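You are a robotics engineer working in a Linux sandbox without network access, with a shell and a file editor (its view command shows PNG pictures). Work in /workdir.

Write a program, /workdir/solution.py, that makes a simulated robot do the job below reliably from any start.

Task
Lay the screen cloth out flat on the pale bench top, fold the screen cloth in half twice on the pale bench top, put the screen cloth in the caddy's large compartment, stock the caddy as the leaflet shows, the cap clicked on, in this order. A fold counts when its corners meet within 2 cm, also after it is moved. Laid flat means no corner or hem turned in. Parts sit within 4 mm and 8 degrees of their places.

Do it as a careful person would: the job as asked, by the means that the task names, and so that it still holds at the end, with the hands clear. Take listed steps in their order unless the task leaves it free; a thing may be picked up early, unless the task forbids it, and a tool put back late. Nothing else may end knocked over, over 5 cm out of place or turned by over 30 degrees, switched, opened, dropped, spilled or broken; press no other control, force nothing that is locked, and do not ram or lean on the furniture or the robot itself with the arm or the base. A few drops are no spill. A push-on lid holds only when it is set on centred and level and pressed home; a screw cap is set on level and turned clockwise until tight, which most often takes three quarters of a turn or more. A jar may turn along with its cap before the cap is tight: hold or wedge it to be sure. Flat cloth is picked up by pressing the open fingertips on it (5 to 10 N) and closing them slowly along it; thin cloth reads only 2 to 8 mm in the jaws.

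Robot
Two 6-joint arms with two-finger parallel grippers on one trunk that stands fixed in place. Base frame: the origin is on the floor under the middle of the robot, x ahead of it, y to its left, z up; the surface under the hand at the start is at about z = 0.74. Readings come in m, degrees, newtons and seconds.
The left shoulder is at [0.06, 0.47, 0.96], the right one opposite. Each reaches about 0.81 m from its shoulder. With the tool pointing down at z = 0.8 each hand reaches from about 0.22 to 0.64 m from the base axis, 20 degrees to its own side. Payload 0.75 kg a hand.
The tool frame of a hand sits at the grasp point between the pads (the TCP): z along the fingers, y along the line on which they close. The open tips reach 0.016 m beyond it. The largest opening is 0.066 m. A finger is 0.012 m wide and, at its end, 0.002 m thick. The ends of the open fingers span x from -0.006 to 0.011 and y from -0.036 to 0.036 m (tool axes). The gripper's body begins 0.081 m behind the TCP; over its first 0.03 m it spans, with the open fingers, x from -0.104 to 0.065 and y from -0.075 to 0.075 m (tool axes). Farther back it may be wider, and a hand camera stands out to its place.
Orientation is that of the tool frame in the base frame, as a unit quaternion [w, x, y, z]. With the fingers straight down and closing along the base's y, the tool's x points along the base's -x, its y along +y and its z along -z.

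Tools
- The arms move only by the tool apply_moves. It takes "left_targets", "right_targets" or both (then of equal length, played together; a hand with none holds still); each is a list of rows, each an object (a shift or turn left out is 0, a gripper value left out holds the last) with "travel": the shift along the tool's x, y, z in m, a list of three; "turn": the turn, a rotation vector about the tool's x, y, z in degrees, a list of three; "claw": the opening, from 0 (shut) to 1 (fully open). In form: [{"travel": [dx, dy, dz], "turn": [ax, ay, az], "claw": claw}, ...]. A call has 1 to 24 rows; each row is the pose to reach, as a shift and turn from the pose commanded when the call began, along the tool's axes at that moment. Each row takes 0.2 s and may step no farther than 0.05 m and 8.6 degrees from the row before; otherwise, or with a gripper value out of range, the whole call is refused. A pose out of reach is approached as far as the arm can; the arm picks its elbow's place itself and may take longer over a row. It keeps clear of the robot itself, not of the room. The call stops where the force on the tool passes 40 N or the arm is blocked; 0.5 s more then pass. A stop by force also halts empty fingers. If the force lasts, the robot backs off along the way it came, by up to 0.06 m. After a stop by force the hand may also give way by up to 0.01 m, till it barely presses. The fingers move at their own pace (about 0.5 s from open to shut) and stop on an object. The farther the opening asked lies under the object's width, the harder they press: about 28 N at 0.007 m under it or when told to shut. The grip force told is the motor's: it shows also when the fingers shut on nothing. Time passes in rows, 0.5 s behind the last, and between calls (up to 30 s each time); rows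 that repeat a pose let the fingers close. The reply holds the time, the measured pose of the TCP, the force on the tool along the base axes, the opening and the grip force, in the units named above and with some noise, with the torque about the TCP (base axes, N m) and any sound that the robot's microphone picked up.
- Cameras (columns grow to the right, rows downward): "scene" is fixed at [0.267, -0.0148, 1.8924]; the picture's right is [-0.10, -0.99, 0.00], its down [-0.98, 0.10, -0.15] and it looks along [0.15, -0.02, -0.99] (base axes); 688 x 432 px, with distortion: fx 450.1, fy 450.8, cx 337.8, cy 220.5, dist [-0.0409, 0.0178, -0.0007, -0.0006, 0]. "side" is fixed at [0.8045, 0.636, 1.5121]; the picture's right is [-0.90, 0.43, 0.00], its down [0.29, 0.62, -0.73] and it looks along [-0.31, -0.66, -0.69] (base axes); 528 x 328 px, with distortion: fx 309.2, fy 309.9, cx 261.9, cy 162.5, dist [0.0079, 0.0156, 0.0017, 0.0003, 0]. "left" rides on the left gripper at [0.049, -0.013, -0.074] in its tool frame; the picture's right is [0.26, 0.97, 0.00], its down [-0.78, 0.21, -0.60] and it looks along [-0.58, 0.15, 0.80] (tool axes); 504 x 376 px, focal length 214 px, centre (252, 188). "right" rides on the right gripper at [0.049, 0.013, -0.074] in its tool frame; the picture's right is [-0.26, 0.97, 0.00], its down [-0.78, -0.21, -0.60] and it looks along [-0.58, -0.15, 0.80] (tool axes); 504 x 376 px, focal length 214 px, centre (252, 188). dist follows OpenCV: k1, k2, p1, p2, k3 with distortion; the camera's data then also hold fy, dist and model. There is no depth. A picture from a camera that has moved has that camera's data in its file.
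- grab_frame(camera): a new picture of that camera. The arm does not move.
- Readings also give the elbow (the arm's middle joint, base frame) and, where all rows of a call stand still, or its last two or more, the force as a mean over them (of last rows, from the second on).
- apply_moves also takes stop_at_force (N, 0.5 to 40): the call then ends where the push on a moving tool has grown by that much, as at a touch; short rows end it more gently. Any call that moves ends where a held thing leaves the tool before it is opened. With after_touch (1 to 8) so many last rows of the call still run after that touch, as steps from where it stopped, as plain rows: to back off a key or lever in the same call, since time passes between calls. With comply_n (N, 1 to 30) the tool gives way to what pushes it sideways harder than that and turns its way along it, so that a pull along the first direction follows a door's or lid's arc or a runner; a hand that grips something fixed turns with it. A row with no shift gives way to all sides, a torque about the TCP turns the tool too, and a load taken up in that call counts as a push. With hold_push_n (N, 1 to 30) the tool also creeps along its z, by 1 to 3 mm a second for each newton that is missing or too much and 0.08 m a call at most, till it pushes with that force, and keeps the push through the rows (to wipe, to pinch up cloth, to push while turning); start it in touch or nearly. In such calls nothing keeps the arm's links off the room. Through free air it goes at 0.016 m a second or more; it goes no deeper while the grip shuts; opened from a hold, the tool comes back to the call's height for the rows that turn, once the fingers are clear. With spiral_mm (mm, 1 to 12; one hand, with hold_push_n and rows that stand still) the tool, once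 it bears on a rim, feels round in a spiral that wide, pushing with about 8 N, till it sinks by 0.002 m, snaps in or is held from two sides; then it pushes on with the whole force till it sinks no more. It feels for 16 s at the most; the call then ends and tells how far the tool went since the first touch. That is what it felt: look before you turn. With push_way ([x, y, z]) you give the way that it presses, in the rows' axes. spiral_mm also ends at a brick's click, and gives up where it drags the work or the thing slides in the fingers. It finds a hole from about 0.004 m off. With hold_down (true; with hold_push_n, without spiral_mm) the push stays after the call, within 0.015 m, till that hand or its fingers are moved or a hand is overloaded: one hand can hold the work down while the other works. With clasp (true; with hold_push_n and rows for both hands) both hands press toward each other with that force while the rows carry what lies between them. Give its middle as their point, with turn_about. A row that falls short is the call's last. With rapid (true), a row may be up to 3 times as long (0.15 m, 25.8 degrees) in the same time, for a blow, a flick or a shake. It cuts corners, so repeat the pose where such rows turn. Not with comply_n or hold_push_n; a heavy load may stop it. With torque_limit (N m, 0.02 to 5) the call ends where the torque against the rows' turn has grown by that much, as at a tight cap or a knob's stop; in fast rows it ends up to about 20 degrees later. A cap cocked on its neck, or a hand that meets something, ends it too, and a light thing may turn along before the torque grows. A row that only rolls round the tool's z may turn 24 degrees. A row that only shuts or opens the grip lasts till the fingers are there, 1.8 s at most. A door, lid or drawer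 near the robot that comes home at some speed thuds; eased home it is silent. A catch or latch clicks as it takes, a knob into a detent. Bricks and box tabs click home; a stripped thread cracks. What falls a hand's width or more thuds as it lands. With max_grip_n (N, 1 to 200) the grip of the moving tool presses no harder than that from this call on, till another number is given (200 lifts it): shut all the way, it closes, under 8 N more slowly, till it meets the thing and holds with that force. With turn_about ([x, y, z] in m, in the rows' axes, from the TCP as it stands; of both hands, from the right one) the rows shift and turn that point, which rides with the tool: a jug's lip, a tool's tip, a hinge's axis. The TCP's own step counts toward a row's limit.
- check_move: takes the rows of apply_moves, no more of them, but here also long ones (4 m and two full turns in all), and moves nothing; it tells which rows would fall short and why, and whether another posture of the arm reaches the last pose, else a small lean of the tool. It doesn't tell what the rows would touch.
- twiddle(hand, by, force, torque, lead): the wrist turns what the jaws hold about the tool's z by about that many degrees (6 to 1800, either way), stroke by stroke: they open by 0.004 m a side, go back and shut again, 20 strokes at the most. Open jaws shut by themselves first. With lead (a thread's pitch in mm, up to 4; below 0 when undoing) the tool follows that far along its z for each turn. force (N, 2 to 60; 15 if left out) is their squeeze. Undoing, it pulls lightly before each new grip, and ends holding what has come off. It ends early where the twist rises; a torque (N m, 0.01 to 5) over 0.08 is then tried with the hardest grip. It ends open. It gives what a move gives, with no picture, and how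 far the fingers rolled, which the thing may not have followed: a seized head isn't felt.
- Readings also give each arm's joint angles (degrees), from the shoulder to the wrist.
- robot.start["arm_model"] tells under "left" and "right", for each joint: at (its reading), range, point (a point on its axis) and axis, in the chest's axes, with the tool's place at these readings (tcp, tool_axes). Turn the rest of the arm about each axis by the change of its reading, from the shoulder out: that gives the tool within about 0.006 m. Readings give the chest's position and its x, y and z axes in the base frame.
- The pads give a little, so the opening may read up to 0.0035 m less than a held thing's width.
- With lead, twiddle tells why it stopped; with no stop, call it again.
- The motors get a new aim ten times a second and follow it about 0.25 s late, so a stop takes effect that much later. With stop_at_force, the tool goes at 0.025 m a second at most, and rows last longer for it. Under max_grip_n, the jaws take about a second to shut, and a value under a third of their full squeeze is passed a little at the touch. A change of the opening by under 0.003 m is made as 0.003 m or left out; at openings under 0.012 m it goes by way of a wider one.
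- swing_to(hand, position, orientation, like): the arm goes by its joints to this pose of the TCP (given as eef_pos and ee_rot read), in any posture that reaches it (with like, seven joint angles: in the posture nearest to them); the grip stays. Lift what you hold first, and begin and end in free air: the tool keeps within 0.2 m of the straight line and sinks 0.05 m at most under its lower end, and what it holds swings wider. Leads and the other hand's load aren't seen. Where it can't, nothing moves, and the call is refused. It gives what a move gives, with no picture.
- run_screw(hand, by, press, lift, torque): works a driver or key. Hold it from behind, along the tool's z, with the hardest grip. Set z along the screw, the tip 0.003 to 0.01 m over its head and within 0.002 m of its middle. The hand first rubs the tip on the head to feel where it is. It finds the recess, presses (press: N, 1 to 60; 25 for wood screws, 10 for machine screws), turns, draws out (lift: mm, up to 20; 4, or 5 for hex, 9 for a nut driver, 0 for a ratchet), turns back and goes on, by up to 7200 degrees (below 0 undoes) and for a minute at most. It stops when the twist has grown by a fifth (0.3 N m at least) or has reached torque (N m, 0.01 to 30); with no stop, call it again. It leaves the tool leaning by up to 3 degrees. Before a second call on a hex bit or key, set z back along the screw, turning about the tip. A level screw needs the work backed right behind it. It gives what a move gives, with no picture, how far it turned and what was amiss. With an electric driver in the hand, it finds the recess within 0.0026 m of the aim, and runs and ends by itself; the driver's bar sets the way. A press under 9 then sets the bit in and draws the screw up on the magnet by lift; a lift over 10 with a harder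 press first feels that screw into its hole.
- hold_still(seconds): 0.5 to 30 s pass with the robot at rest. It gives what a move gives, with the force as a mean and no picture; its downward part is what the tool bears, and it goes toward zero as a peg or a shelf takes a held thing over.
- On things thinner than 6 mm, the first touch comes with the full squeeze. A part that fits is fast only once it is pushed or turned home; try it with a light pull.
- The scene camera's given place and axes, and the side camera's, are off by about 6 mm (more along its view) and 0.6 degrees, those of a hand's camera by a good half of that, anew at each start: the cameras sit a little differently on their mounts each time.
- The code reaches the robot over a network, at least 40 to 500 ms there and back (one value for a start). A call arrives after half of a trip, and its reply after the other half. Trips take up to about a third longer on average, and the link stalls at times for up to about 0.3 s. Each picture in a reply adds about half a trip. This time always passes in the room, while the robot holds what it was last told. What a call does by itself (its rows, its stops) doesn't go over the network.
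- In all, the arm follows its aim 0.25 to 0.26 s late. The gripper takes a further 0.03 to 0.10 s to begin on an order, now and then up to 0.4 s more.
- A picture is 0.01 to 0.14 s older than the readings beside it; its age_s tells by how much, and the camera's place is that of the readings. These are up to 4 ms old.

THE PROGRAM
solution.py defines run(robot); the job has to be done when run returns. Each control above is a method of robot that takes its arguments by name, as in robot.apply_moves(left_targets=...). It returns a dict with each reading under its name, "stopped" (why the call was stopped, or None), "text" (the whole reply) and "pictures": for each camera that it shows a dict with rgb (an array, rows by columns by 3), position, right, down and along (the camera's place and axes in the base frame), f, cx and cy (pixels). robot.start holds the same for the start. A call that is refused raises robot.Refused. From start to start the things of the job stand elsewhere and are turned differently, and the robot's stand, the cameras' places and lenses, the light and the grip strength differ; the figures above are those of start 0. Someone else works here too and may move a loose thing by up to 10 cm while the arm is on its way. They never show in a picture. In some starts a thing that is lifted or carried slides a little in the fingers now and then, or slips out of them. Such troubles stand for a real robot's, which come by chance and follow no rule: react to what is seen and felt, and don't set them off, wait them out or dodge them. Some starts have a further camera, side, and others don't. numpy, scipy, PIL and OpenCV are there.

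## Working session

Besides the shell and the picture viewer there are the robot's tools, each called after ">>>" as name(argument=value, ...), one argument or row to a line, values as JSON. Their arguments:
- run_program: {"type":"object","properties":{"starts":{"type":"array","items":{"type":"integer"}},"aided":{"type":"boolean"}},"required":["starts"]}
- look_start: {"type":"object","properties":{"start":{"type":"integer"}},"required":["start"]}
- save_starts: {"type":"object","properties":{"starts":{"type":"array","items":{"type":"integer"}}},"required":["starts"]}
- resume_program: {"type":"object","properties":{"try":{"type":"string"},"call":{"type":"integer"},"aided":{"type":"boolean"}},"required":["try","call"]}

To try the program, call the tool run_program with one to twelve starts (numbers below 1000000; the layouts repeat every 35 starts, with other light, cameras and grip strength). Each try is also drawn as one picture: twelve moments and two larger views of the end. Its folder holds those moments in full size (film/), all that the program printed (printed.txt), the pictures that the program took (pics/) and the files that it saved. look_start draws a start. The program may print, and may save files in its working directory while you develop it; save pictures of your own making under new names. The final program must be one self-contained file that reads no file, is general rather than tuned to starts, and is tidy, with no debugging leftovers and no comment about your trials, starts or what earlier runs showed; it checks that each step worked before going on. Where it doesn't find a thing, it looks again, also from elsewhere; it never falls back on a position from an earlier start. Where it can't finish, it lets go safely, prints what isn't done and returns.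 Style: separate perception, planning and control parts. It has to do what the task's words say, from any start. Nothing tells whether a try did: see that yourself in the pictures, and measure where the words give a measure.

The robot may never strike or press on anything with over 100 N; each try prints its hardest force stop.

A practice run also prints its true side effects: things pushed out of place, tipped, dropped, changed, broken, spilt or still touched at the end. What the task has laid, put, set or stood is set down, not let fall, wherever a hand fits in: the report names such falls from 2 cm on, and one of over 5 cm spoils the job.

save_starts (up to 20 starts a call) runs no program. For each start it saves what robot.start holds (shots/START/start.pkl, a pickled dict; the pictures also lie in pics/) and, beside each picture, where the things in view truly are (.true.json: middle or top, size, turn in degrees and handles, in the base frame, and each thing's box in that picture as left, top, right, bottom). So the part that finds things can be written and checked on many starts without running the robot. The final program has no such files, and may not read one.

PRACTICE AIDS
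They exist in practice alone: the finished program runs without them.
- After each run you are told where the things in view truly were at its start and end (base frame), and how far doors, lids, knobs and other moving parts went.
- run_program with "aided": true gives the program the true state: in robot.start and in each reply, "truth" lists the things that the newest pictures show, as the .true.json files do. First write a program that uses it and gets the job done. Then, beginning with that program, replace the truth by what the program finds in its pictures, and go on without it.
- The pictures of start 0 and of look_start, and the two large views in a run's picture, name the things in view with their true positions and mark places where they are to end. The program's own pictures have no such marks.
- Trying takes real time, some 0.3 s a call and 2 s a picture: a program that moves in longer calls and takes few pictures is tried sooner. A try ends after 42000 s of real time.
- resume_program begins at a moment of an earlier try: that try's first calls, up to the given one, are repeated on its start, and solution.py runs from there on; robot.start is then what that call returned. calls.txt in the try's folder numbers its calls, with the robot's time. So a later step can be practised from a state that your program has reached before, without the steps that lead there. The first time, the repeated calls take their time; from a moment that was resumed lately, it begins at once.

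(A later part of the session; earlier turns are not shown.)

```bash
cd /workdir/runs; for s in 31 28 34; do echo "== $s"; awk '/MISHAP fold/{on=1} on' 066_start$s/log.txt | grep -E "area|DID|MISHAP|STEP" | sed -E 's/^\[[0-9]+ t([0-9]+)\] f[0-9]+ area ([0-9.]+).*/\2@\1/; s/^\[[0-9]+ t[0-9]+\] //; s/DID pull.*/p/; s/DID k.*/k/; s/DID //; s/ gap.*//; s/the fingers.*//; s/the cloth does.*//' | tr '\n' ' '; echo; done; cat ../dev/sum5.py; cd ../dev; H=0.2 python3 z.py 4 '066_start21/c*_f0.pkl' '066_start21/film/*0*.png' 2>&1 | tail -1; ls ../runs/066_start21 ../runs/066_start21/film | tr '\n' ' '; grep -v NOTE ../runs/066_start21/log.txt | cut -c1-220 | head -30
```

```text
== 31
MISHAP fold it in half  0.505@615 deep towards 0.404@657 shallow away 0.389@699 shallow towards 0.679@752 deep away 0.669@798 p 0.946@826 p 0.959@854 p 0.979@880 k 0.981@900 0.982@900 STEP lay the cloth out flat True [293.3, 297.7] 0.501@942 STEP fold it in half True [151.1, 299.7] MISHAP fold it in half again  0.381@1020 shallow towards 0.655@1080 deep away 0.744@1131 p 0.930@1161 p 0.949@1187 p 0.966@1215 p 0.979@1241 k 0.978@1265 0.978@1265 STEP lay the cloth out flat True [295.5, 296.1] 0.481@1307 STEP fold it in half True [148.5, 297.1] MISHAP fold it in half again  0.456@1344 
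== 28
MISHAP fold it in half again  0.452@742 shallow away 0.828@787 deep towards 0.675@832 p 0.867@863 p 0.878@891 p 0.866@918 p 0.883@946 p 0.884@973 deep away 0.747@1027 p 0.874@1056 p 0.910@1085 p 0.904@1113 p 0.921@1140 deep towards 0.713@1180 p 0.893@1212 p 0.901@1240 p 0.898@1270 p 0.899@1297 p 0.933@1324 k 0.927@1346 
== 34
MISHAP fold it in half again  0.451@1027 0.357@1112 STEP fold it in half again True [207.3, 219.7] MISHAP put it in the caddy the hands have no way to do that with the cloth 0.357@1116 MISHAP put it in the caddy the hands have no way to do that with the cloth 0.357@1120 MISHAP put it in the caddy the hands have no way to do that with the cloth 0.357@1123 shallow away 0.511@1177 shallow towards 0.463@1234 
# compact flatten history: sum5.py RUN [maxitems]
import sys,glob,re
mx=int(sys.argv[2]) if len(sys.argv)>2 else 45
for d in sorted(glob.glob('/workdir/runs/%s_start*'%sys.argv[1]),key=lambda s:int(s.split('start')[1])):
    out=[]; act=''
    for l in open(d+'/log.txt'):
        m=re.match(r'\[(\d+) t(\d+)\] (.*)',l)
        if not m: continue
        r=m[3]
        if r.startswith('DID'):
            w=r.split(); act+={'shallow':'S','deep':'D','strip':'1','pull':'p','slide':'sl'}.get(w[1],w[1])+(w[2][0] if w[1] in('shallow','deep') else '')
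        elif r.startswith('MISHAP'): act+='X'
        elif r.startswith('no pull'): act+='(np)'
        elif (k:=re.match(r'f(\d+) area ([\d.]+) .*miss \[(.*)\] *(FLAT)?',r)):
            a=float(k[2]); out.append('%s:%s%.0f%s%s'%(k[1],act,100*a,'/%.0f'%max(map(float,k[3].split(','))) if a>0.9 else '','F' if k[4] else '')); act=''
            if len(out)==1: out[0]='t'+m[2]+' '+out[0]
        elif r.startswith('STEP'): out.append('DONE t'+m[2]); break
    print(d.split('start')[1],'|',' '.join(out[:mx]))
../runs/066_start21: c096_f0.pkl calls.txt film film.png k079_held.pkl k082_held.pkl k084_held.pkl log.txt pics printed.txt ready.pkl s079_held.jpg s082_held.jpg s084_held.jpg s096_f0_top.jpg solution.py  ../runs/066_start21/film: 00_0s.png 01_6s.png 02_19s.png 03_46s.png 04_68s.png 05_96s.png 06_108s.png 07_116s.png 08_132s.png 09_157s.png 10_191s.png 11_192s.png [44 t96] CHECKPOINT ready real 142
[48 t103] take air bulb left 12 285 0 seen None TRUE([559.0, 123.0] foot 740.0 tilt 0)
[48 t103] MISHAP the air bulb is not where it was
[54 t116] take air bulb left 22 285 0 seen None TRUE([559.0, 123.0] foot 740.0 tilt 0)
[54 t116] MISHAP the air bulb is not where it was
[60 t128] hand sees pump cap [533.6, -19.6, 740.0] tilt 0 col 0.69 crisp 0.82 TRUE([535.0, -17.0] foot 740.0 tilt 0)
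[60 t128] take pump cap left 38 315 315 seen ([533.6, -19.6, 740.0], 0, 0.69) TRUE([535.0, -17.0] foot 740.0 tilt 0)
[65 t137] gripped 0.0 TRUE([456.0, -24.0] foot 740.0 tilt 0)
[65 t137] MISHAP the pump cap is not in the fingers
[72 t153] hand sees pump cap [454.7, -27.2, 740.0] tilt 0 col 0.62 crisp 0.80 TRUE([456.0, -24.0] foot 740.0 tilt 0)
[72 t153] take pump cap left 22 315 330 seen ([454.7, -27.2, 740.0], 0, 0.62) TRUE([456.0, -24.0] foot 740.0 tilt 0)
[77 t161] gripped 0.0257 TRUE([457.0, -24.0] foot 740.0 tilt 0)
[79 t163] inspect shift [1.7, 0.1, 0.8] tilt 0.2 score 0.72 foot [454.5, -26.8, 783.5] w 0.0257 TRUE([458.0, -26.0] foot 784.0 tilt 0)
[82 t172] inspect shift [-0.2, 0.1, 0.4] tilt 0.5 score 0.72 foot [495.5, 462.0, 784.9] w 0.0257 TRUE([498.0, 464.0] foot 786.0 tilt 1)
[84 t174] inspect shift [-0.3, -0.2, -0.0] tilt 0.5 score 0.72 foot [494.0, 461.3, 756.7] w 0.0257 TRUE([497.0, 463.0] foot 758.0 tilt 1)
[89 t180] down [4.8, 0.1, 4.2] [-6.1  0.4  7.9] TRUE([502.0, 462.0] foot 740.0 tilt 0)
[93 t186] hand sees screen cleaner [465.3, 228.8, 740.0] tilt 0 col 0.67 crisp 0.64 TRUE([466.0, 236.0] foot 740.0 tilt 0)
[93 t186] hand sees pump cap [500.5, 458.8, 740.0] tilt 0 col 0.71 crisp 0.81 TRUE([502.0, 462.0] foot 740.0 tilt 0)
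[93 t186] set [494.0, 460.0, 740.0] TRUE([502.0, 462.0] foot 740.0 tilt 0)
[96 t191] f0 corners [[683, 144, 745], [622, 161, 741], [483, 164, 741], [573, 72, 764]] gaps [63, 201, 133, 139, 104, 131] open 0.19 top 0.868 
[96 t191] f0 area 0.138 sides [110.7, 164.9, 99.3, 125.0] bulge [8.8, 53.9, 11.7, 23.8] miss [2.6, 17.0, 365.3, -7.4] 
[96 t191] hems [(40.1, [578.9, 155.4]), (67.3, [553.5, 123.0]), (80.3, [560.9, 167.9]), (100.1, [602.8, 145.6])] best 5.0
[96 t191] pairs [(7.3, [677.0, 139.0], [480.7, 171.7]), (12.5, [641.0, 164.0], [480.7, 171.7]), (16.1, [480.7, 171.7], [626.2, 74.2])] best 7.0
[96 t191] Traceback (most recent call last):
  File "solution.py", line 3411, in run
    put_cloth_away(rig,bench,[]); stock_caddy(rig,bench); log('ALL STOCKED')
    ~~~~~~~~~~~~~~^^^^^^^^^^^^^^
  File "solution.py", line 3208, in put_cloth_away
    step(rig, bench)
    ~~~~^^^^^^^^^^^^
```

```bash
cd /workdir/dev; ls ../runs/066_start21/pics | grep png | tail -22 | tr '\n' ' '; P=$(ls ../runs/066_start21/pics | grep -E '^0(4[6-9]|5[0-4]).*left.png' | head -2 | sed 's/^/066_start21\/pics\//'); H=0.2 python3 z.py 2 '066_start21/c*_f0.pkl' '066_start21/film/11*.png' $P; ls ../shots | tr '\n' ' '; python3 - <<E
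import json,glob
for s in range(35):
    f=glob.glob('/workdir/shots/%d/**/*scene*.true.json'%s,recursive=True)
    if not f: print(s,'none'); continue
    T=json.load(open(f[0])); T=T if isinstance(T,list) else T.get('things',T)
    c=[t for t in T if t['name']=='screen cloth']
    if c: print(s,c[0].get('centre')[:2],c[0].get('top_z'),end=' | ')
E
```

```text
044_right.png 046_right.png 049_right.png 053_right.png 057_scene.png 058_scene.png 061_left.png 065_scene.png 066_scene.png 069_left.png 072_scene.png 073_scene.png 075_left.png 086_scene.png 087_scene.png 089_left.png 097_left.png 101_left.png 103_left.png 113_left.png 116_scene.png 117_scene.png 0 1 10 11 12 13 14 15 16 17 18 19 2 20 21 22 23 24 25 26 27 28 29 3 30 31 32 33 34 4 5 500 501 502 503 504 505 506 507 508 509 510 511 512 513 514 515 516 517 518 519 520 521 522 523 524 525 526 527 528 529 530 531 532 533 534 535 536 537 538 539 6 7 8 9 0 [0.488, 0.124] 0.809 | 1 [0.544, 0.173] 0.81 | 2 [0.485, 0.108] 0.813 | 3 [0.51, 0.218] 0.802 | 4 [0.479, 0.085] 0.816 | 5 [0.548, 0.201] 0.809 | 6 [0.532, 0.207] 0.805 | 7 [0.461, 0.15] 0.806 | 8 [0.482, 0.129] 0.809 | 9 [0.482, 0.122] 0.815 | 10 [0.474, 0.214] 0.793 | 11 [0.579, 0.223] 0.817 | 12 [0.503, 0.07] 0.807 | 13 [0.449, 0.064] 0.809 | 14 [0.519, 0.09] 0.798 | 15 [0.544, 0.108] 0.812 | 16 [0.55, 0.122] 0.806 | 17 [0.498, 0.191] 0.793 | 18 [0.55, 0.182] 0.808 | 19 [0.438, 0.072] 0.791 | 20 [0.515, 0.148] 0.814 | 21 [0.585, 0.149] 0.868 | 22 [0.508, 0.104] 0.835 | 23 [0.434, 0.211] 0.805 | 24 [0.471, 0.124] 0.809 | 25 [0.532, 0.21] 0.804 | 26 [0.519, 0.275] 0.819 | 27 [0.459, 0.219] 0.804 | 28 [0.45, 0.219] 0.803 | 29 [0.476, 0.112] 0.817 | 30 [0.436, 0.107] 0.808 | 31 [0.43, 0.144] 0.8 | 32 [0.527, 0.184] 0.802 | 33 [0.527, 0.171] 0.802 | 34 [0.405, 0.182] 0.793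 | 
```

View /workdir/view/a.png

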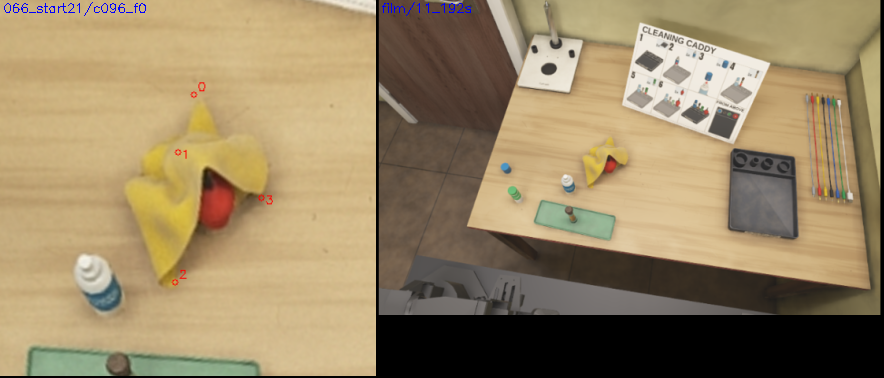

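```bash
cd /workdir/dev; cp -r ../src src_066; cat ed.py; cat > a37.py <<'E'
from a23 import *
b,V,d=loadc('/workdir/runs/066_start21/c096_f0.pkl')
for p in (BULB,BOTTLE): b.loose[p]=resting(p,np.array(d['truth'][p.name]['centre'][:2]),BENCH_Z)
lib.log=print; o=b.cloth
for rm in (None,BOTTLE):
    if rm: del b.loose[rm]
    print('in way',[p.name for p in b.in_the_way()])
    for t in o.tips(widest=170)[:8]:
        s=tip_spot(o,t,heading(o.outward(t)),60,0.025)
        ok=[(y,tl) for y in range(-180,180,15) for tl in (0,12,24,36,-12,-24) if abs(wrap(y-s.ridge,180))<=60 and Pinch(s.place,y,tl,0.035).possible(ERR['left'],b.solids())]
        print(lib.mm(s.place),round(s.ridge),'%.1f'%tip_doubt(o,t),ok[:12])
    print(plan_one_hand(ERR,b,np.zeros((0,2)),0) is not None)
E
python3 a37.py; cat ../src/32_plan_parts.py | sed -n '/^def free_spots/,$p'
```

```text
def sub(p,*pairs):
    p='/workdir/'+p; s=open(p).read()
    for a,b in pairs:
        assert s.count(a)==1,(p,a,s.count(a)); s=s.replace(a,b)
    open(p,'w').write(s)
def cut(p,a,b,new):
    p='/workdir/'+p; s=open(p).read(); i=s.index(a); j=s.index(b,i) if b else len(s); open(p,'w').write(s[:i]+new+s[j:])

def rep(p,a,b): sub('src/'+p,(a,b))
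in way ['air bulb']
[623, 181] -43 0.0 [(-75, 24), (-75, 36), (-60, 24), (-60, 36), (-45, 24), (-45, 36), (-30, 36), (105, -24), (120, -24), (135, -12), (135, -24)]
[652, 137] 6 0.0 []
[506, 173] -176 0.0 [(-150, -24), (-135, 36), (-135, -24), (30, 36), (45, 24), (45, 36)]
[593, 86] 160 0.0 []
[577, 192] 82 3.0 [(-135, 0), (-105, 24), (-105, 36), (-90, 24), (-90, 36), (-75, 12), (-75, 24), (-60, 12), (-45, 12), (-45, 24), (30, 0), (45, 0)]
[608, 91] -43 5.3 []
[546, 162] -102 7.1 [(-105, 24), (-105, 36), (75, -24)]
strip left [623, 181] -43 14.0 [476, 145] 60.0
True
in way ['air bulb']
[623, 181] -43 0.0 [(-75, 24), (-75, 36), (-60, 24), (-60, 36), (-45, 24), (-45, 36), (-30, 36), (105, -24), (120, -24), (135, -12), (135, -24)]
[652, 137] 6 0.0 []
[506, 173] -176 0.0 [(-180, 0), (-165, -12), (-165, -24), (-150, -12), (-150, -24), (-135, 36), (-135, -24), (-120, 24), (-120, 36), (-45, 24), (-30, 24), (-15, 12)]
[593, 86] 160 0.0 []
[577, 192] 82 3.0 [(-135, 0), (-105, 24), (-105, 36), (-90, 24), (-90, 36), (-75, 12), (-75, 24), (-75, 36), (-60, 12), (-60, 24), (-60, 36), (-45, 12)]
[608, 91] -43 5.3 []
[546, 162] -102 7.1 [(-105, 24), (-105, 36), (-90, 24), (-90, 36), (-75, 24), (-75, 36), (-60, 24), (-60, 36), (-45, 24), (75, -24), (90, -24), (105, -24)]
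strip left [506, 173] 4 12.0 [451, 145] 70.0
True
def free_spots(bench, part, keep_out, cost):
    """Places on the bench where a part could stand with room for a hand round it, cheapest first."""
    spots = np.array([bench.place(back, right) for back in np.arange(0.06, 0.42, 0.02) for right in np.arange(0.07, 1.11, 0.02)])
    solids = bench.solids(without=[part])
    room = np.min([solid.beside(spots) - (0.025 if solid.top < CARRY_Z else 0.045) for solid in solids], 0)
    free = room > part.grip_width / 2
    for solid in keep_out:
        free &= solid.beside(spots) > 0
    if bench.cloth:
        free &= bench.cloth.depth(spots) < -0.06
    spots = spots[free][np.argsort(cost(spots[free]) - 2 * np.minimum(room[free], 0.05))]
    chosen = []
    for spot in spots:
        if len(chosen) < 8 and all(length(spot - other) > 0.035 for other in chosen):
            chosen.append(spot)
    return [resting(part, spot, BENCH_Z) for spot in chosen]


def plan_shift(errors, bench, sighting, keep_out, cost):
    """How to stand a part on the cheapest free spot; else how to lay it where it can be stood up. None if neither works."""
    part, failed = sighting.part, bench.failed[sighting.part]
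    too_far = lambda side, spots, slack: 20 * np.maximum(abs(length(spots - SHOULDER[side][:2]) - 0.44) - slack, 0)
    for side in SIDES:
        goals = free_spots(bench, part, keep_out, lambda spots: cost(spots) + too_far(side, spots, 0.17))
        plan = plan_transfer(errors[side], bench, sighting, goals, failed)
        if plan:
            return plan
    for side in () if sighting.standing else SIDES:
        spots = free_spots(bench, part, [], lambda spots: length(spots - sighting.middle[:2]) + too_far(side, spots, 0.06))
        for spot, bearing in itertools.product(spots, range(0, 360, 45)):
            goal = resting(part, spot.foot, BENCH_Z, bearing)
            plan = plan_transfer(errors[side], bench, sighting, [goal], failed)
            if plan and plan_transfer(errors[side], bench, goal, [spot]):
                return plan
    return None


def peeping_pose(rig_arm, bench, hand, held, view, pose, solids):
    """A pose close to the given one from which the camera sees the rim of the held part's socket past the part."""
    mount, best = rig_arm.camera_on_hand(), None
    for shift in sorted(itertools.product((0, 0.02, -0.02), (0, -0.025, 0.025, -0.045, 0.045)), key=length):
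        there = pose.shifted(at_height(shift, 0))
        load, balls = held.carried(hand, there), loaded_balls(hand, held, there)
        if reach_left(rig_arm, there) > 1.5 and clearance(balls, [solid for solid in solids if solid.top > CARRY_Z]) > 0.006:
            seen = view.without(False)
            seen.pose = Pose(there.point(mount.place), there.axes @ mount.axes)
            share = rim_in_view(bench.without_seated(hide(seen, load, margin=5)), bench.caddy, held.part).mean()
            if best is None or share > best[0] + 0.1:
                best = share, there
    return best[1] if best else pose
```

```bash
cd /workdir/dev; cat > a37.py <<'E'
from a23 import *
b,V,d=loadc('/workdir/runs/066_start21/c096_f0.pkl')
V.rgb=V.rgb.astype(np.float32); b.update(V)
for p,s in b.loose.items(): print(p.name,lib.mm(s.foot),s.axis.round(2),'%.2f'%s.score,d['truth'][p.name]['centre'])
lib.log=print; o=b.cloth
for rm in (None,BOTTLE):
    if rm: del b.loose[rm]
    print('in way',[p.name for p in b.in_the_way()])
    for t in o.tips(widest=170)[:8]:
        s=tip_spot(o,t,heading(o.outward(t)),60,0.025)
        ok=[(y,tl) for y in range(-180,180,15) for tl in (0,12,24,36,-12,-24) if abs(wrap(y-s.ridge,180))<=60 and Pinch(s.place,y,tl,0.035).possible(ERR['left'],b.solids())]
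        print(lib.mm(s.place),round(s.ridge),'%.1f'%tip_doubt(o,t),len(ok),len(pinches(ERR['left'],s,b.solids())))
    print(plan_one_hand(ERR,b,np.zeros((0,2)),0) is not None)
E
python3 a37.py; sed -n '/^def find_parts/,/^def fit_seated/p' ../src/23_things_view.py | head -60; grep -n "def solids" -A14 ../src/23_things_view.py
```

```text
def find_parts(view, floor_at, parts, known, least):
    """Sightings by part. What one part explains is not used for the next, for the cap is as blue as the label."""
    found = {}
    for part in parts:
        sighting = find_part(view, part, floor_at, [known[part]] if part in known else [])
        if sighting and sighting.score > least:
            found[part] = sighting
            view = hide(view, sighting)
    return found


def fit_box(view, box, colour):
    """A box on the bench, moved and turned to where its colour is."""
    moved = lambda x: replace(box, middle=x[:2], yaw=x[2])
    pieces = lambda x: [(moved(x).corners(), colour)]
    best = climb(lambda x: agreement(view, pieces(x))[0], [*box.middle, box.yaw], [0.008, 0.008, 3])
    total, covered = agreement(view, pieces(best))
    return moved(best), total / max(covered, 1)


def find_box(view, box, colour, floor_at):
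    """The best fit of a box of known size anywhere on the bench; None if there is none."""
    grid, fits = Grid(np.array([0.15, -0.8]), np.array([0.8, 0.6]), 0.004), []
    match = remap(colour_match(view, colour), grid.pixels(view, box.top)) * (floor_at(grid.xy) > 0)
    for patch in blobs(shrink(grow(match > 0.1, 3), 5), smallest=box.half[0] * box.half[1] / grid.cell ** 2)[:3]:
        middle, _, angle = cv2.minAreaRect(grid.xy[patch].astype(np.float32))
        fits += [fit_box(view, replace(box, middle=np.array(middle), yaw=wrap(angle, 90) + turn), colour) for turn in (0, 90)]
    on_wood = lambda fit: sample(wood_mask(view), view.project(at_height(fit.border(0.025), BENCH_Z))).mean()
    merits = [score * on_wood(fit) for fit, score in fits]
    return fits[np.argmax(merits)][0] if max(merits, default=0) > 0.12 else None


def find_bench_corner(view):
    """The near left corner of the bench top."""
    grid = Grid(np.array([0.05, -0.4]), np.array([0.7, 0.75]), 0.002)
    wood = remap(wood_mask(view), grid.pixels(view))
    edge = lambda shares: int(np.cumsum(shares - 0.3).argmax())
    front = edge(wood[:, grid.xy[0, :, 1] < 0.3].mean(1))
    left = grid.shape[1] - 1 - edge(wood[:front].mean(0)[::-1])
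    return grid.xy[front, left]
160:    def solids(self):
161-        if self.standing:
162-            return [Solid(self.foot[:2], self.at(high / 1000)[2], max(near, far) / 1000) for _, near, high, far, _ in self.part.bands]
163-        radius = self.part.profile[:, 1].max()
164-        return [Solid(self.middle[:2], self.middle[2] + radius, radius, (self.part.height / 2, 0), heading(self.axis))]
165-
166-    def pieces(self):
167-        across = unit(np.cross(self.axis, [0.31, 0.83, 0.47]))
168-        circle = CIRCLE @ np.array([across, np.cross(self.axis, across)])
169-        rings = [self.at(height) + radius * circle for height, radius in self.part.profile]
170-        return [(np.vstack(rings[2 * i:2 * i + 2]), band[4]) for i, band in enumerate(self.part.bands)]
171-
172-    def edges(self, eye):
173-        """Points on the edges that the part shows to an eye, and the ways in which the edges run there."""
174-        level = (eye - self.foot) @ self.axisTraceback (most recent call last):
  File "/workdir/dev/a37.py", line 3, in <module>
    V.rgb=V.rgb.astype(np.float32); b.update(V)
                                    ~~~~~~~~^^^
  File "/workdir/dev/lib.py", line 1230, in update
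    self.loose.update(find_parts(self.without_seated(scene), self.floor_at, wanted, self.loose, least=0.2))
                      ~~~~~~~~~~^^^^^^^^^^^^^^^^^^^^^^^^^^^^^^^^^^^^^^^^^^^^^^^^^^^^^^^^^^^^^^^^^^^^^^^^^^
  File "/workdir/dev/lib.py", line 1064, in find_parts
    sighting = find_part(view, part, floor_at, [known[part]] if part in known else [])
  File "/workdir/dev/lib.py", line 1047, in find_part
    from_close_by = view.joints is not None
                    ^^^^^^^^^^^
AttributeError: 'View' object has no attribute 'joints'
```

```bash
cd /workdir/dev; sed -i 's/V.hidden=v\[.hidden.\]/&; V.joints=None/' a23.py; python3 a37.py; sed -n '/^def find_part(/,/^def find_parts/p' ../src/23_things_view.py; cat ../src/52_part_skills.py
```

```text
dusting brush [366, 198, 744] [0. 0. 1.] 0.00 [0.369, 0.205, 0.8]
screen cleaner [466, 236, 740] [0. 0. 1.] 0.64 [0.466, 0.236, 0.799]
pump cap [501, 460, 740] [0. 0. 1.] 0.52 [0.502, 0.462, 0.755]
swab tube [407, 391, 740] [0. 0. 1.] 0.64 [0.408, 0.392, 0.785]
air bulb [556, 121, 740] [0. 0. 1.] 0.24 [0.559, 0.123, 0.801]
in way ['air bulb']
[624, 181] -46 0.0 12 7
[652, 137] 5 0.0 0 1
[505, 174] -175 0.0 5 0
[592, 85] 157 0.0 0 0
[580, 193] 78 2.0 22 8
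[608, 91] -43 5.7 0 0
[546, 162] -101 7.2 3 0
False
in way ['air bulb']
[624, 181] -46 0.0 12 7
[652, 137] 5 0.0 0 1
[505, 174] -175 0.0 27 4
[592, 85] 157 0.0 0 0
[580, 193] 78 2.0 27 8
[608, 91] -43 5.7 0 0
[546, 162] -101 7.2 14 0
strip left [505, 174] -10 0.0 [451, 145] 70.0
True
def find_part(view, part, floor_at, expected):
    """The best fit of a part, standing or lying, wherever floor_at gives a floor for it; None if there is none."""
    guesses = sorted(guesses_at(view, part, floor_at), key=lambda guess: -guess.scored(view).score)
    best = [guess for guess in guesses if guess.standing][:3] + [guess for guess in guesses if not guess.standing][:3]
    fits = [fit_resting(view, guess, floor_at(guess.middle)) for guess in best + expected if floor_at(guess.middle)]
    from_close_by = view.joints is not None
    merit = lambda fit: agreement(view, fit.pieces())[0] * fit.score * (1.0 if fit.standing else 0.75)
    return max([fit for fit in fits if fit.score > 0.1 and (not from_close_by or crispness(view, fit, 2) > 0.38)],
               key=merit, default=None)


def hide(view, sighting, margin=2):
    """The same picture with a part's pixels taken out of account."""
    labels, low = drawing(view, sighting.pieces(), 1)
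    covered = cv2.warpAffine(labels, np.c_[np.eye(2), low], view.rgb.shape[1::-1], flags=cv2.INTER_NEAREST) > 0
    return view.without(grow(covered, margin))


def find_parts(view, floor_at, parts, known, least):


# ======================================================================================
# Control: taking, carrying and seating parts
# ======================================================================================

PART_GRIP = 16                    # N: enough to carry and seat a part, and gentle on the cap and the bulb
NUDGES = [(-0.7, 0), (-3, 0), (-1, 2), (-1, -2), (1.8, 0),      # mm away from the shoulder and across, to find a hole
          (1, 3), (1, -3), (-4, 3), (-4, -3)]


class Handler:
    """One hand's work on one part, from the first look to letting go."""

    def __init__(self, rig, bench, part, plan):
        self.rig, self.bench, self.part, self.plan = rig, bench, part, plan
        self.side, self.arm = plan.side, rig.arms[plan.side]
        self.grip = self.held = self.view = None          # the part is at self.held with the hand at self.grip

    def pose_for(self, foot):
        return pose_to_put(self.grip, self.held, Sighting(self.part, foot, UP), self.plan.put_yaw)

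    @property
    def foot(self):
        return self.held.carried(self.grip, self.arm.pose).foot

    def check_hold(self):
        if self.arm.width < self.part.grip_width * 0.6 or "left the" in (self.rig.reply["stopped"] or ""):
            self.held = None
            raise Mishap(f"the {self.part.name} is not in the fingers")

    def go(self, path):
        stopped = self.rig.play({self.side: path})["stopped"]
        self.check_hold()
        if stopped or length(self.arm.pose.tip - self.arm.goal.tip) > 0.025:
            self.rig.resume(self.side)
            raise Mishap(f"the hand fell short: {stopped}")

    def go_to(self, pose, speed=0.08):
        self.go(straight(self.arm.goal, pose, speed))

    def take(self):
        """Look once more from close by, then grip the part."""
        rig, plan, expected = self.rig, self.plan, self.bench.loose[self.part]
        rig.fetch(self.side, drawn_back(grasp_pose(expected, plan.take_yaw, plan.lean)), FULL_OPENING)
        seen = self.bench.update_from_hand(rig.look(self.side), self.part)
        log('take', self.part.name, plan.side, plan.lean, plan.take_yaw, plan.put_yaw, 'seen', seen and (mm(seen.foot), round(seen.tilt), round(float(seen.score), 2)), true_part(rig, self.part))  #D
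        if seen is None:
            del self.bench.loose[self.part]
            raise Mishap(f"the {self.part.name} is not where it was")
        if length(seen.middle - expected.middle) > 0.012 or seen.axis @ expected.axis < 0.96:
            raise Mishap(f"the {self.part.name} has moved")
        pose = grasp_pose(seen, plan.take_yaw, plan.lean)
        if rig.move(self.side, drawn_back(pose), pose, speed=0.12, opening=wide_opening(self.part))["stopped"]:
            raise Mishap(f"the hand met something on its way to the {self.part.name}")
        rig.settle(self.side)
        if length(self.arm.pose.tip - pose.tip) > 0.004:
            raise Mishap(f"the hand does not get to the {self.part.name}")
        across = self.arm.pose.axes[:, 1]
        self.grip, self.held = self.arm.pose, replace(seen, foot=seen.foot + across * ((self.arm.pose.place - seen.middle) @ across))
        rig.grip({self.side: 0.0}, rows=1, max_grip_n=PART_GRIP)
        log('gripped', self.arm.width, true_part(rig, self.part))  #D
        self.check_hold()
        del self.bench.loose[self.part]

    def lift(self):
        """Raise the part to carrying height, upright."""
        if self.held.standing:
            self.go_to(self.arm.goal.shifted(UP * (CARRY_Z - self.held.foot[2])))
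        else:
            self.go(self.checked(raising_path(self.arm.errors, self.grip, self.held, self.bench.solids())))
        self.inspect()
        if self.foot[2] < CARRY_Z - 0.006:
            self.go_to(self.arm.goal.shifted(UP * (CARRY_Z - self.foot[2])))
            self.inspect()

    def checked(self, path):
        if path is None:
            raise Mishap(f"there is no way to carry the {self.part.name}")
        return path

    def inspect(self):
        """See how the part sits in the fingers now, and give the picture without it."""
        self.view, hand = self.rig.look(self.side), self.arm.pose
        guess = self.held.carried(self.grip, hand)
        keep(self.view, 'held', self)  #D
        seen = fit_held(self.view, guess, hand)
        log('inspect', 'shift', mm(hand.local(seen.foot) - hand.local(guess.foot)), 'tilt %.1f' % seen.tilt, 'score %.2f' % seen.score, 'foot', mm(seen.foot), 'w', self.arm.width, true_part(self.rig, self.part))  #D
        shot(self.view, 'held', seen.pieces())  #D
        if seen.score < 0.4:
            raise Mishap(f"the {self.part.name} sits badly in the fingers")
        self.grip, self.held = hand, seen
        return hide(self.view, seen, margin=4)

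    def carry(self, pose):
        hand = self.arm.goal
        self.go(self.checked(carry_path(self.arm.errors, hand, self.held.carried(self.grip, hand), pose, self.bench.solids())))

    def lower(self, deepest):
        """Go down by small steps till the hand lags behind because the part bears on something."""
        for _ in range(int(deepest / 0.003)):
            if self.arm.pose.tip[2] - self.arm.goal.tip[2] > 0.0015:
                break
            self.go_to(self.arm.goal.shifted(-UP * 0.003), speed=0.02)

    def let_go(self):
        self.rig.grip({self.side: narrow_opening(self.part)}, rows=3)
        self.held = None
        self.rig.withdraw(self.side)

    def set_down(self, foot):
        """Stand the part on the bench, and see that it stays up."""
        self.carry(self.pose_for(at_height(foot, CARRY_Z)))
        self.inspect()
        self.go_to(self.pose_for(foot + UP * 0.016))
        self.inspect()
        self.rig.ease_down(self.side, self.pose_for(foot + UP * 0.004))
        self.go_to(self.pose_for(foot - UP * 0.002), speed=0.02)
        self.lower(0.012)
        log('down', mm(self.arm.pose.tip - self.arm.goal.tip), self.arm.force, true_part(self.rig, self.part))  #D
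        self.bench.loose[self.part] = resting(self.part, foot, foot[2])
        self.let_go()
        self.bench.update_from_hand(self.rig.look(self.side), self.part)
        log('set', mm(foot), true_part(self.rig, self.part))  #D

    def stand_up(self):
        self.lift()
        self.set_down(self.plan.goal.foot)

    def lay_down(self):
        """Take a lying part to where it can be stood up."""
        pose = grasp_pose(self.plan.goal, self.plan.put_yaw, self.plan.lean)
        self.go_to(self.arm.goal.shifted(UP * 0.045))
        self.carry(pose.shifted(UP * 0.045))
        self.go_to(pose, speed=0.05)
        self.bench.loose[self.part] = self.plan.goal
        self.let_go()

    def find_socket(self):
        """Bring the part beside its socket and see where the middle of its rim is."""
        bench = self.bench
        above = self.pose_for(at_height(bench.seat(self.part).foot, OVER_CADDY_Z))
        self.carry(peeping_pose(self.arm.errors, bench, self.grip, self.held, self.view, above, bench.solids()))
        view = bench.without_seated(self.inspect())
        caddy, shine = fit_sockets(view, bench.caddy, self.part, [part for part in SOCKETS if part not in bench.seated])
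        log('socket', mm(caddy.middle - bench.caddy.middle), 'shine %.2f' % shine, 'share %.2f' % rim_in_view(view, caddy, self.part).mean(), mm(caddy.place(SOCKETS[self.part][0])))  #D
        shot(view, 'socket', [(rim_points(caddy, self.part), None)])  #D
        if shine < 0.1:
            raise Mishap(f"the socket of the {self.part.name} cannot be seen")
        bench.note_caddy(caddy)
        return rim_points(caddy, self.part).mean(0)

    def find_collar(self):
        """Bring the cap over the bottle and see where the middle of the bottle's collar is."""
        bottle = self.bench.seat(BOTTLE)
        beside = bottle.at(BOTTLE.height + 0.016) + 0.06 * unit(at_height(self.foot - bottle.foot, 0))
        if self.foot[2] < bottle.at(COLLAR)[2]:
            self.carry(self.pose_for(at_height(beside, OVER_CADDY_Z + 0.04)))
            self.go_to(self.pose_for(beside))
        self.go_to(self.pose_for(bottle.at(BOTTLE.height + 0.016)))
        seen = fit_seated(self.inspect(), bottle, CADDY.top)
        log('bottle', mm(seen.at(COLLAR)), '%.2f tilt %.1f' % (seen.score, seen.tilt), true_part(self.rig, BOTTLE))  #D
        shot(self.view, 'bottle', seen.pieces())  #D
        if seen.score < 0.4:
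            raise Mishap(f"the {BOTTLE.name} cannot be seen in its socket")
        self.go_to(self.pose_for(seen.at(BOTTLE.height + 0.008)))
        return seen.at(COLLAR)

    def gets_down(self, rim, depth):
        """Lower the part's foot so far below a rim; False if the hand lags behind."""
        self.go_to(self.pose_for(rim - UP * depth), speed=0.03)
        log('sunk', depth, mm(self.foot - rim), self.arm.force, true_part(self.rig, self.part))  #D
        return self.foot[2] < rim[2] - depth + min(depth / 2, 0.006)

    def sink(self, find_hole, depths):
        """Lower the part's foot into a hole by stages, trying round about if it bears on the rim."""
        for nudge in NUDGES:
            hole = find_hole()
            aim = hole + rot_z(heading(hole - SHOULDER[self.side])) @ at_height(nudge, 0) / 1000
            aim += at_height(0.0015 * self.arm.goal.axes[:, 2], 0)       # seen aslant, the foot seems too far ahead
            self.go_to(self.pose_for(aim + UP * 0.015))
            self.inspect()
            self.rig.ease_down(self.side, self.pose_for(aim + UP * 0.003))
            log('above', mm(self.foot - hole), true_part(self.rig, self.part))  #D
            if all(self.gets_down(aim, depth) for depth in depths):
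                return
            self.go_to(self.pose_for(aim + UP * 0.022))
        raise Mishap(f"the {self.part.name} does not go in")

    def seat(self):
        """Stand the part in its socket."""
        self.lift()
        self.sink(self.find_socket, (0.009, 0.015, SOCKETS[self.part][1] - LINING + 0.001))
        self.let_go()

    def put_on_bottle(self):
        """Set the cap on the bottle's collar."""
        self.lift()
        self.sink(self.find_collar, [0.009])
        self.go_to(self.arm.goal.shifted(-UP * 0.003), speed=0.03)
        self.let_go()


def press_cap(rig, top):
    """Press on the top of the cap with the right hand's shut fingers; True if it clicks."""
    arm, radial = rig.arms["right"], heading(top - SHOULDER["right"])
    pose = reaching(arm.errors, top + at_height(0.005 * direction(radial), 0.0), radial, tilt=6)
    push = -UP - at_height(0.35 * direction(radial), 0)             # the soft arm gives outwards
    rig.fetch("right", pose.shifted(UP * 0.04), 0.0)
    rig.move("right", pose.shifted(UP * 0.016))
    rig.ease_down("right", pose.shifted(UP * 0.004))
    rig.move("right", pose, speed=0.02)
    idle = arm.force[2]
    for depth in np.arange(0.01, 0.085, 0.008):
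        stopped = rig.move("right", pose.shifted(push * depth), speed=0.03)["stopped"]
        log('press', round(depth, 3), mm(arm.pose.tip - pose.tip), arm.force, true_part(rig, CAP))  #D
        if stopped or "snap" in rig.heard or abs(arm.force[2] - idle) > 30 or length(arm.pose.tip - pose.tip) > 0.009:
            break
    rig.move("right", pose, pose.shifted(UP * 0.02), speed=0.05)
    rig.withdraw("right")
    return "snap" in rig.heard
```

```bash
cd /workdir/dev; cat > zz.py <<'E'
# zz.py cols RUN_startN first last [RUN_startN first last ...]: small top views with true corners and the next pinches
from a23 import *
from PIL import Image
import os
N=int(os.environ.get('N',250)); ims=[]; A=sys.argv[2:]
for run,a,z in zip(A[::3],A[1::3],A[2::3]):
    P={}; k=None
    for l in open('/workdir/runs/%s/log.txt'%run):
        if m:=re.search(r'\] f(\d+) area',l): k=int(m[1]); P[k]=[]
        elif 'pinched' in l and k is not None: P[k]+=[(np.array([float(x),float(y)])/1000,float(w)) for x,y,w in re.findall(r"\(\[([-\d.]+), ([-\d.]+)\], (-?\d+)",l)]
    for k in range(int(a),int(z)+1):
        b,V,d=loadc(glob.glob('/workdir/runs/%s/c*_f%d.pkl'%(run,k))[0]); m=b.cloth.points.min(0)/2+b.cloth.points.max(0)/2; g=Grid(m-0.22,m+0.22,0.44/N)
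        im=cv2.remap(V.rgb.astype(np.float32),g.pixels(V,BENCH_Z+0.005),None,cv2.INTER_CUBIC); im=np.clip(im+1.2*(im-cv2.GaussianBlur(im,(0,0),6)),0,255).astype(np.uint8)[:N,:N].copy()
        px=lambda c:tuple(int(v) for v in g.index(np.array(c))[::-1])
        for j,c in enumerate(d['truth'].get('screen cloth',{}).get('own_corners',[])):
            p=px(c); cv2.circle(im,p,2,(255,0,0),1); cv2.putText(im,str(j),(p[0]+4,p[1]-4+10*(j//2)),0,.4,(255,0,0),1)
        for c,w in P[k]: cv2.line(im,px(c-0.018*direction(w+90)),px(c+0.018*direction(w+90)),(0,0,255),2)
        cv2.putText(im,'%s:%d %.2f'%(run.split('start')[1],k,b.cloth.share),(3,12),0,.42,(0,0,255),1); ims.append(np.pad(im,((0,N+1-im.shape[0]),(0,N+1-im.shape[1]),(0,0))))
c=int(sys.argv[1]); ims+=[0*ims[0]]*(-len(ims)%c)
Image.fromarray(np.vstack([np.hstack(ims[i:i+c]) for i in range(0,len(ims),c)])).save('/workdir/view/a.png')
E
python3 zz.py 6 066_start26 2 2 066_start26 5 15 066_start12 2 7 066_start34 1 4 066_start32 3 4
```

```text
(no output)
```

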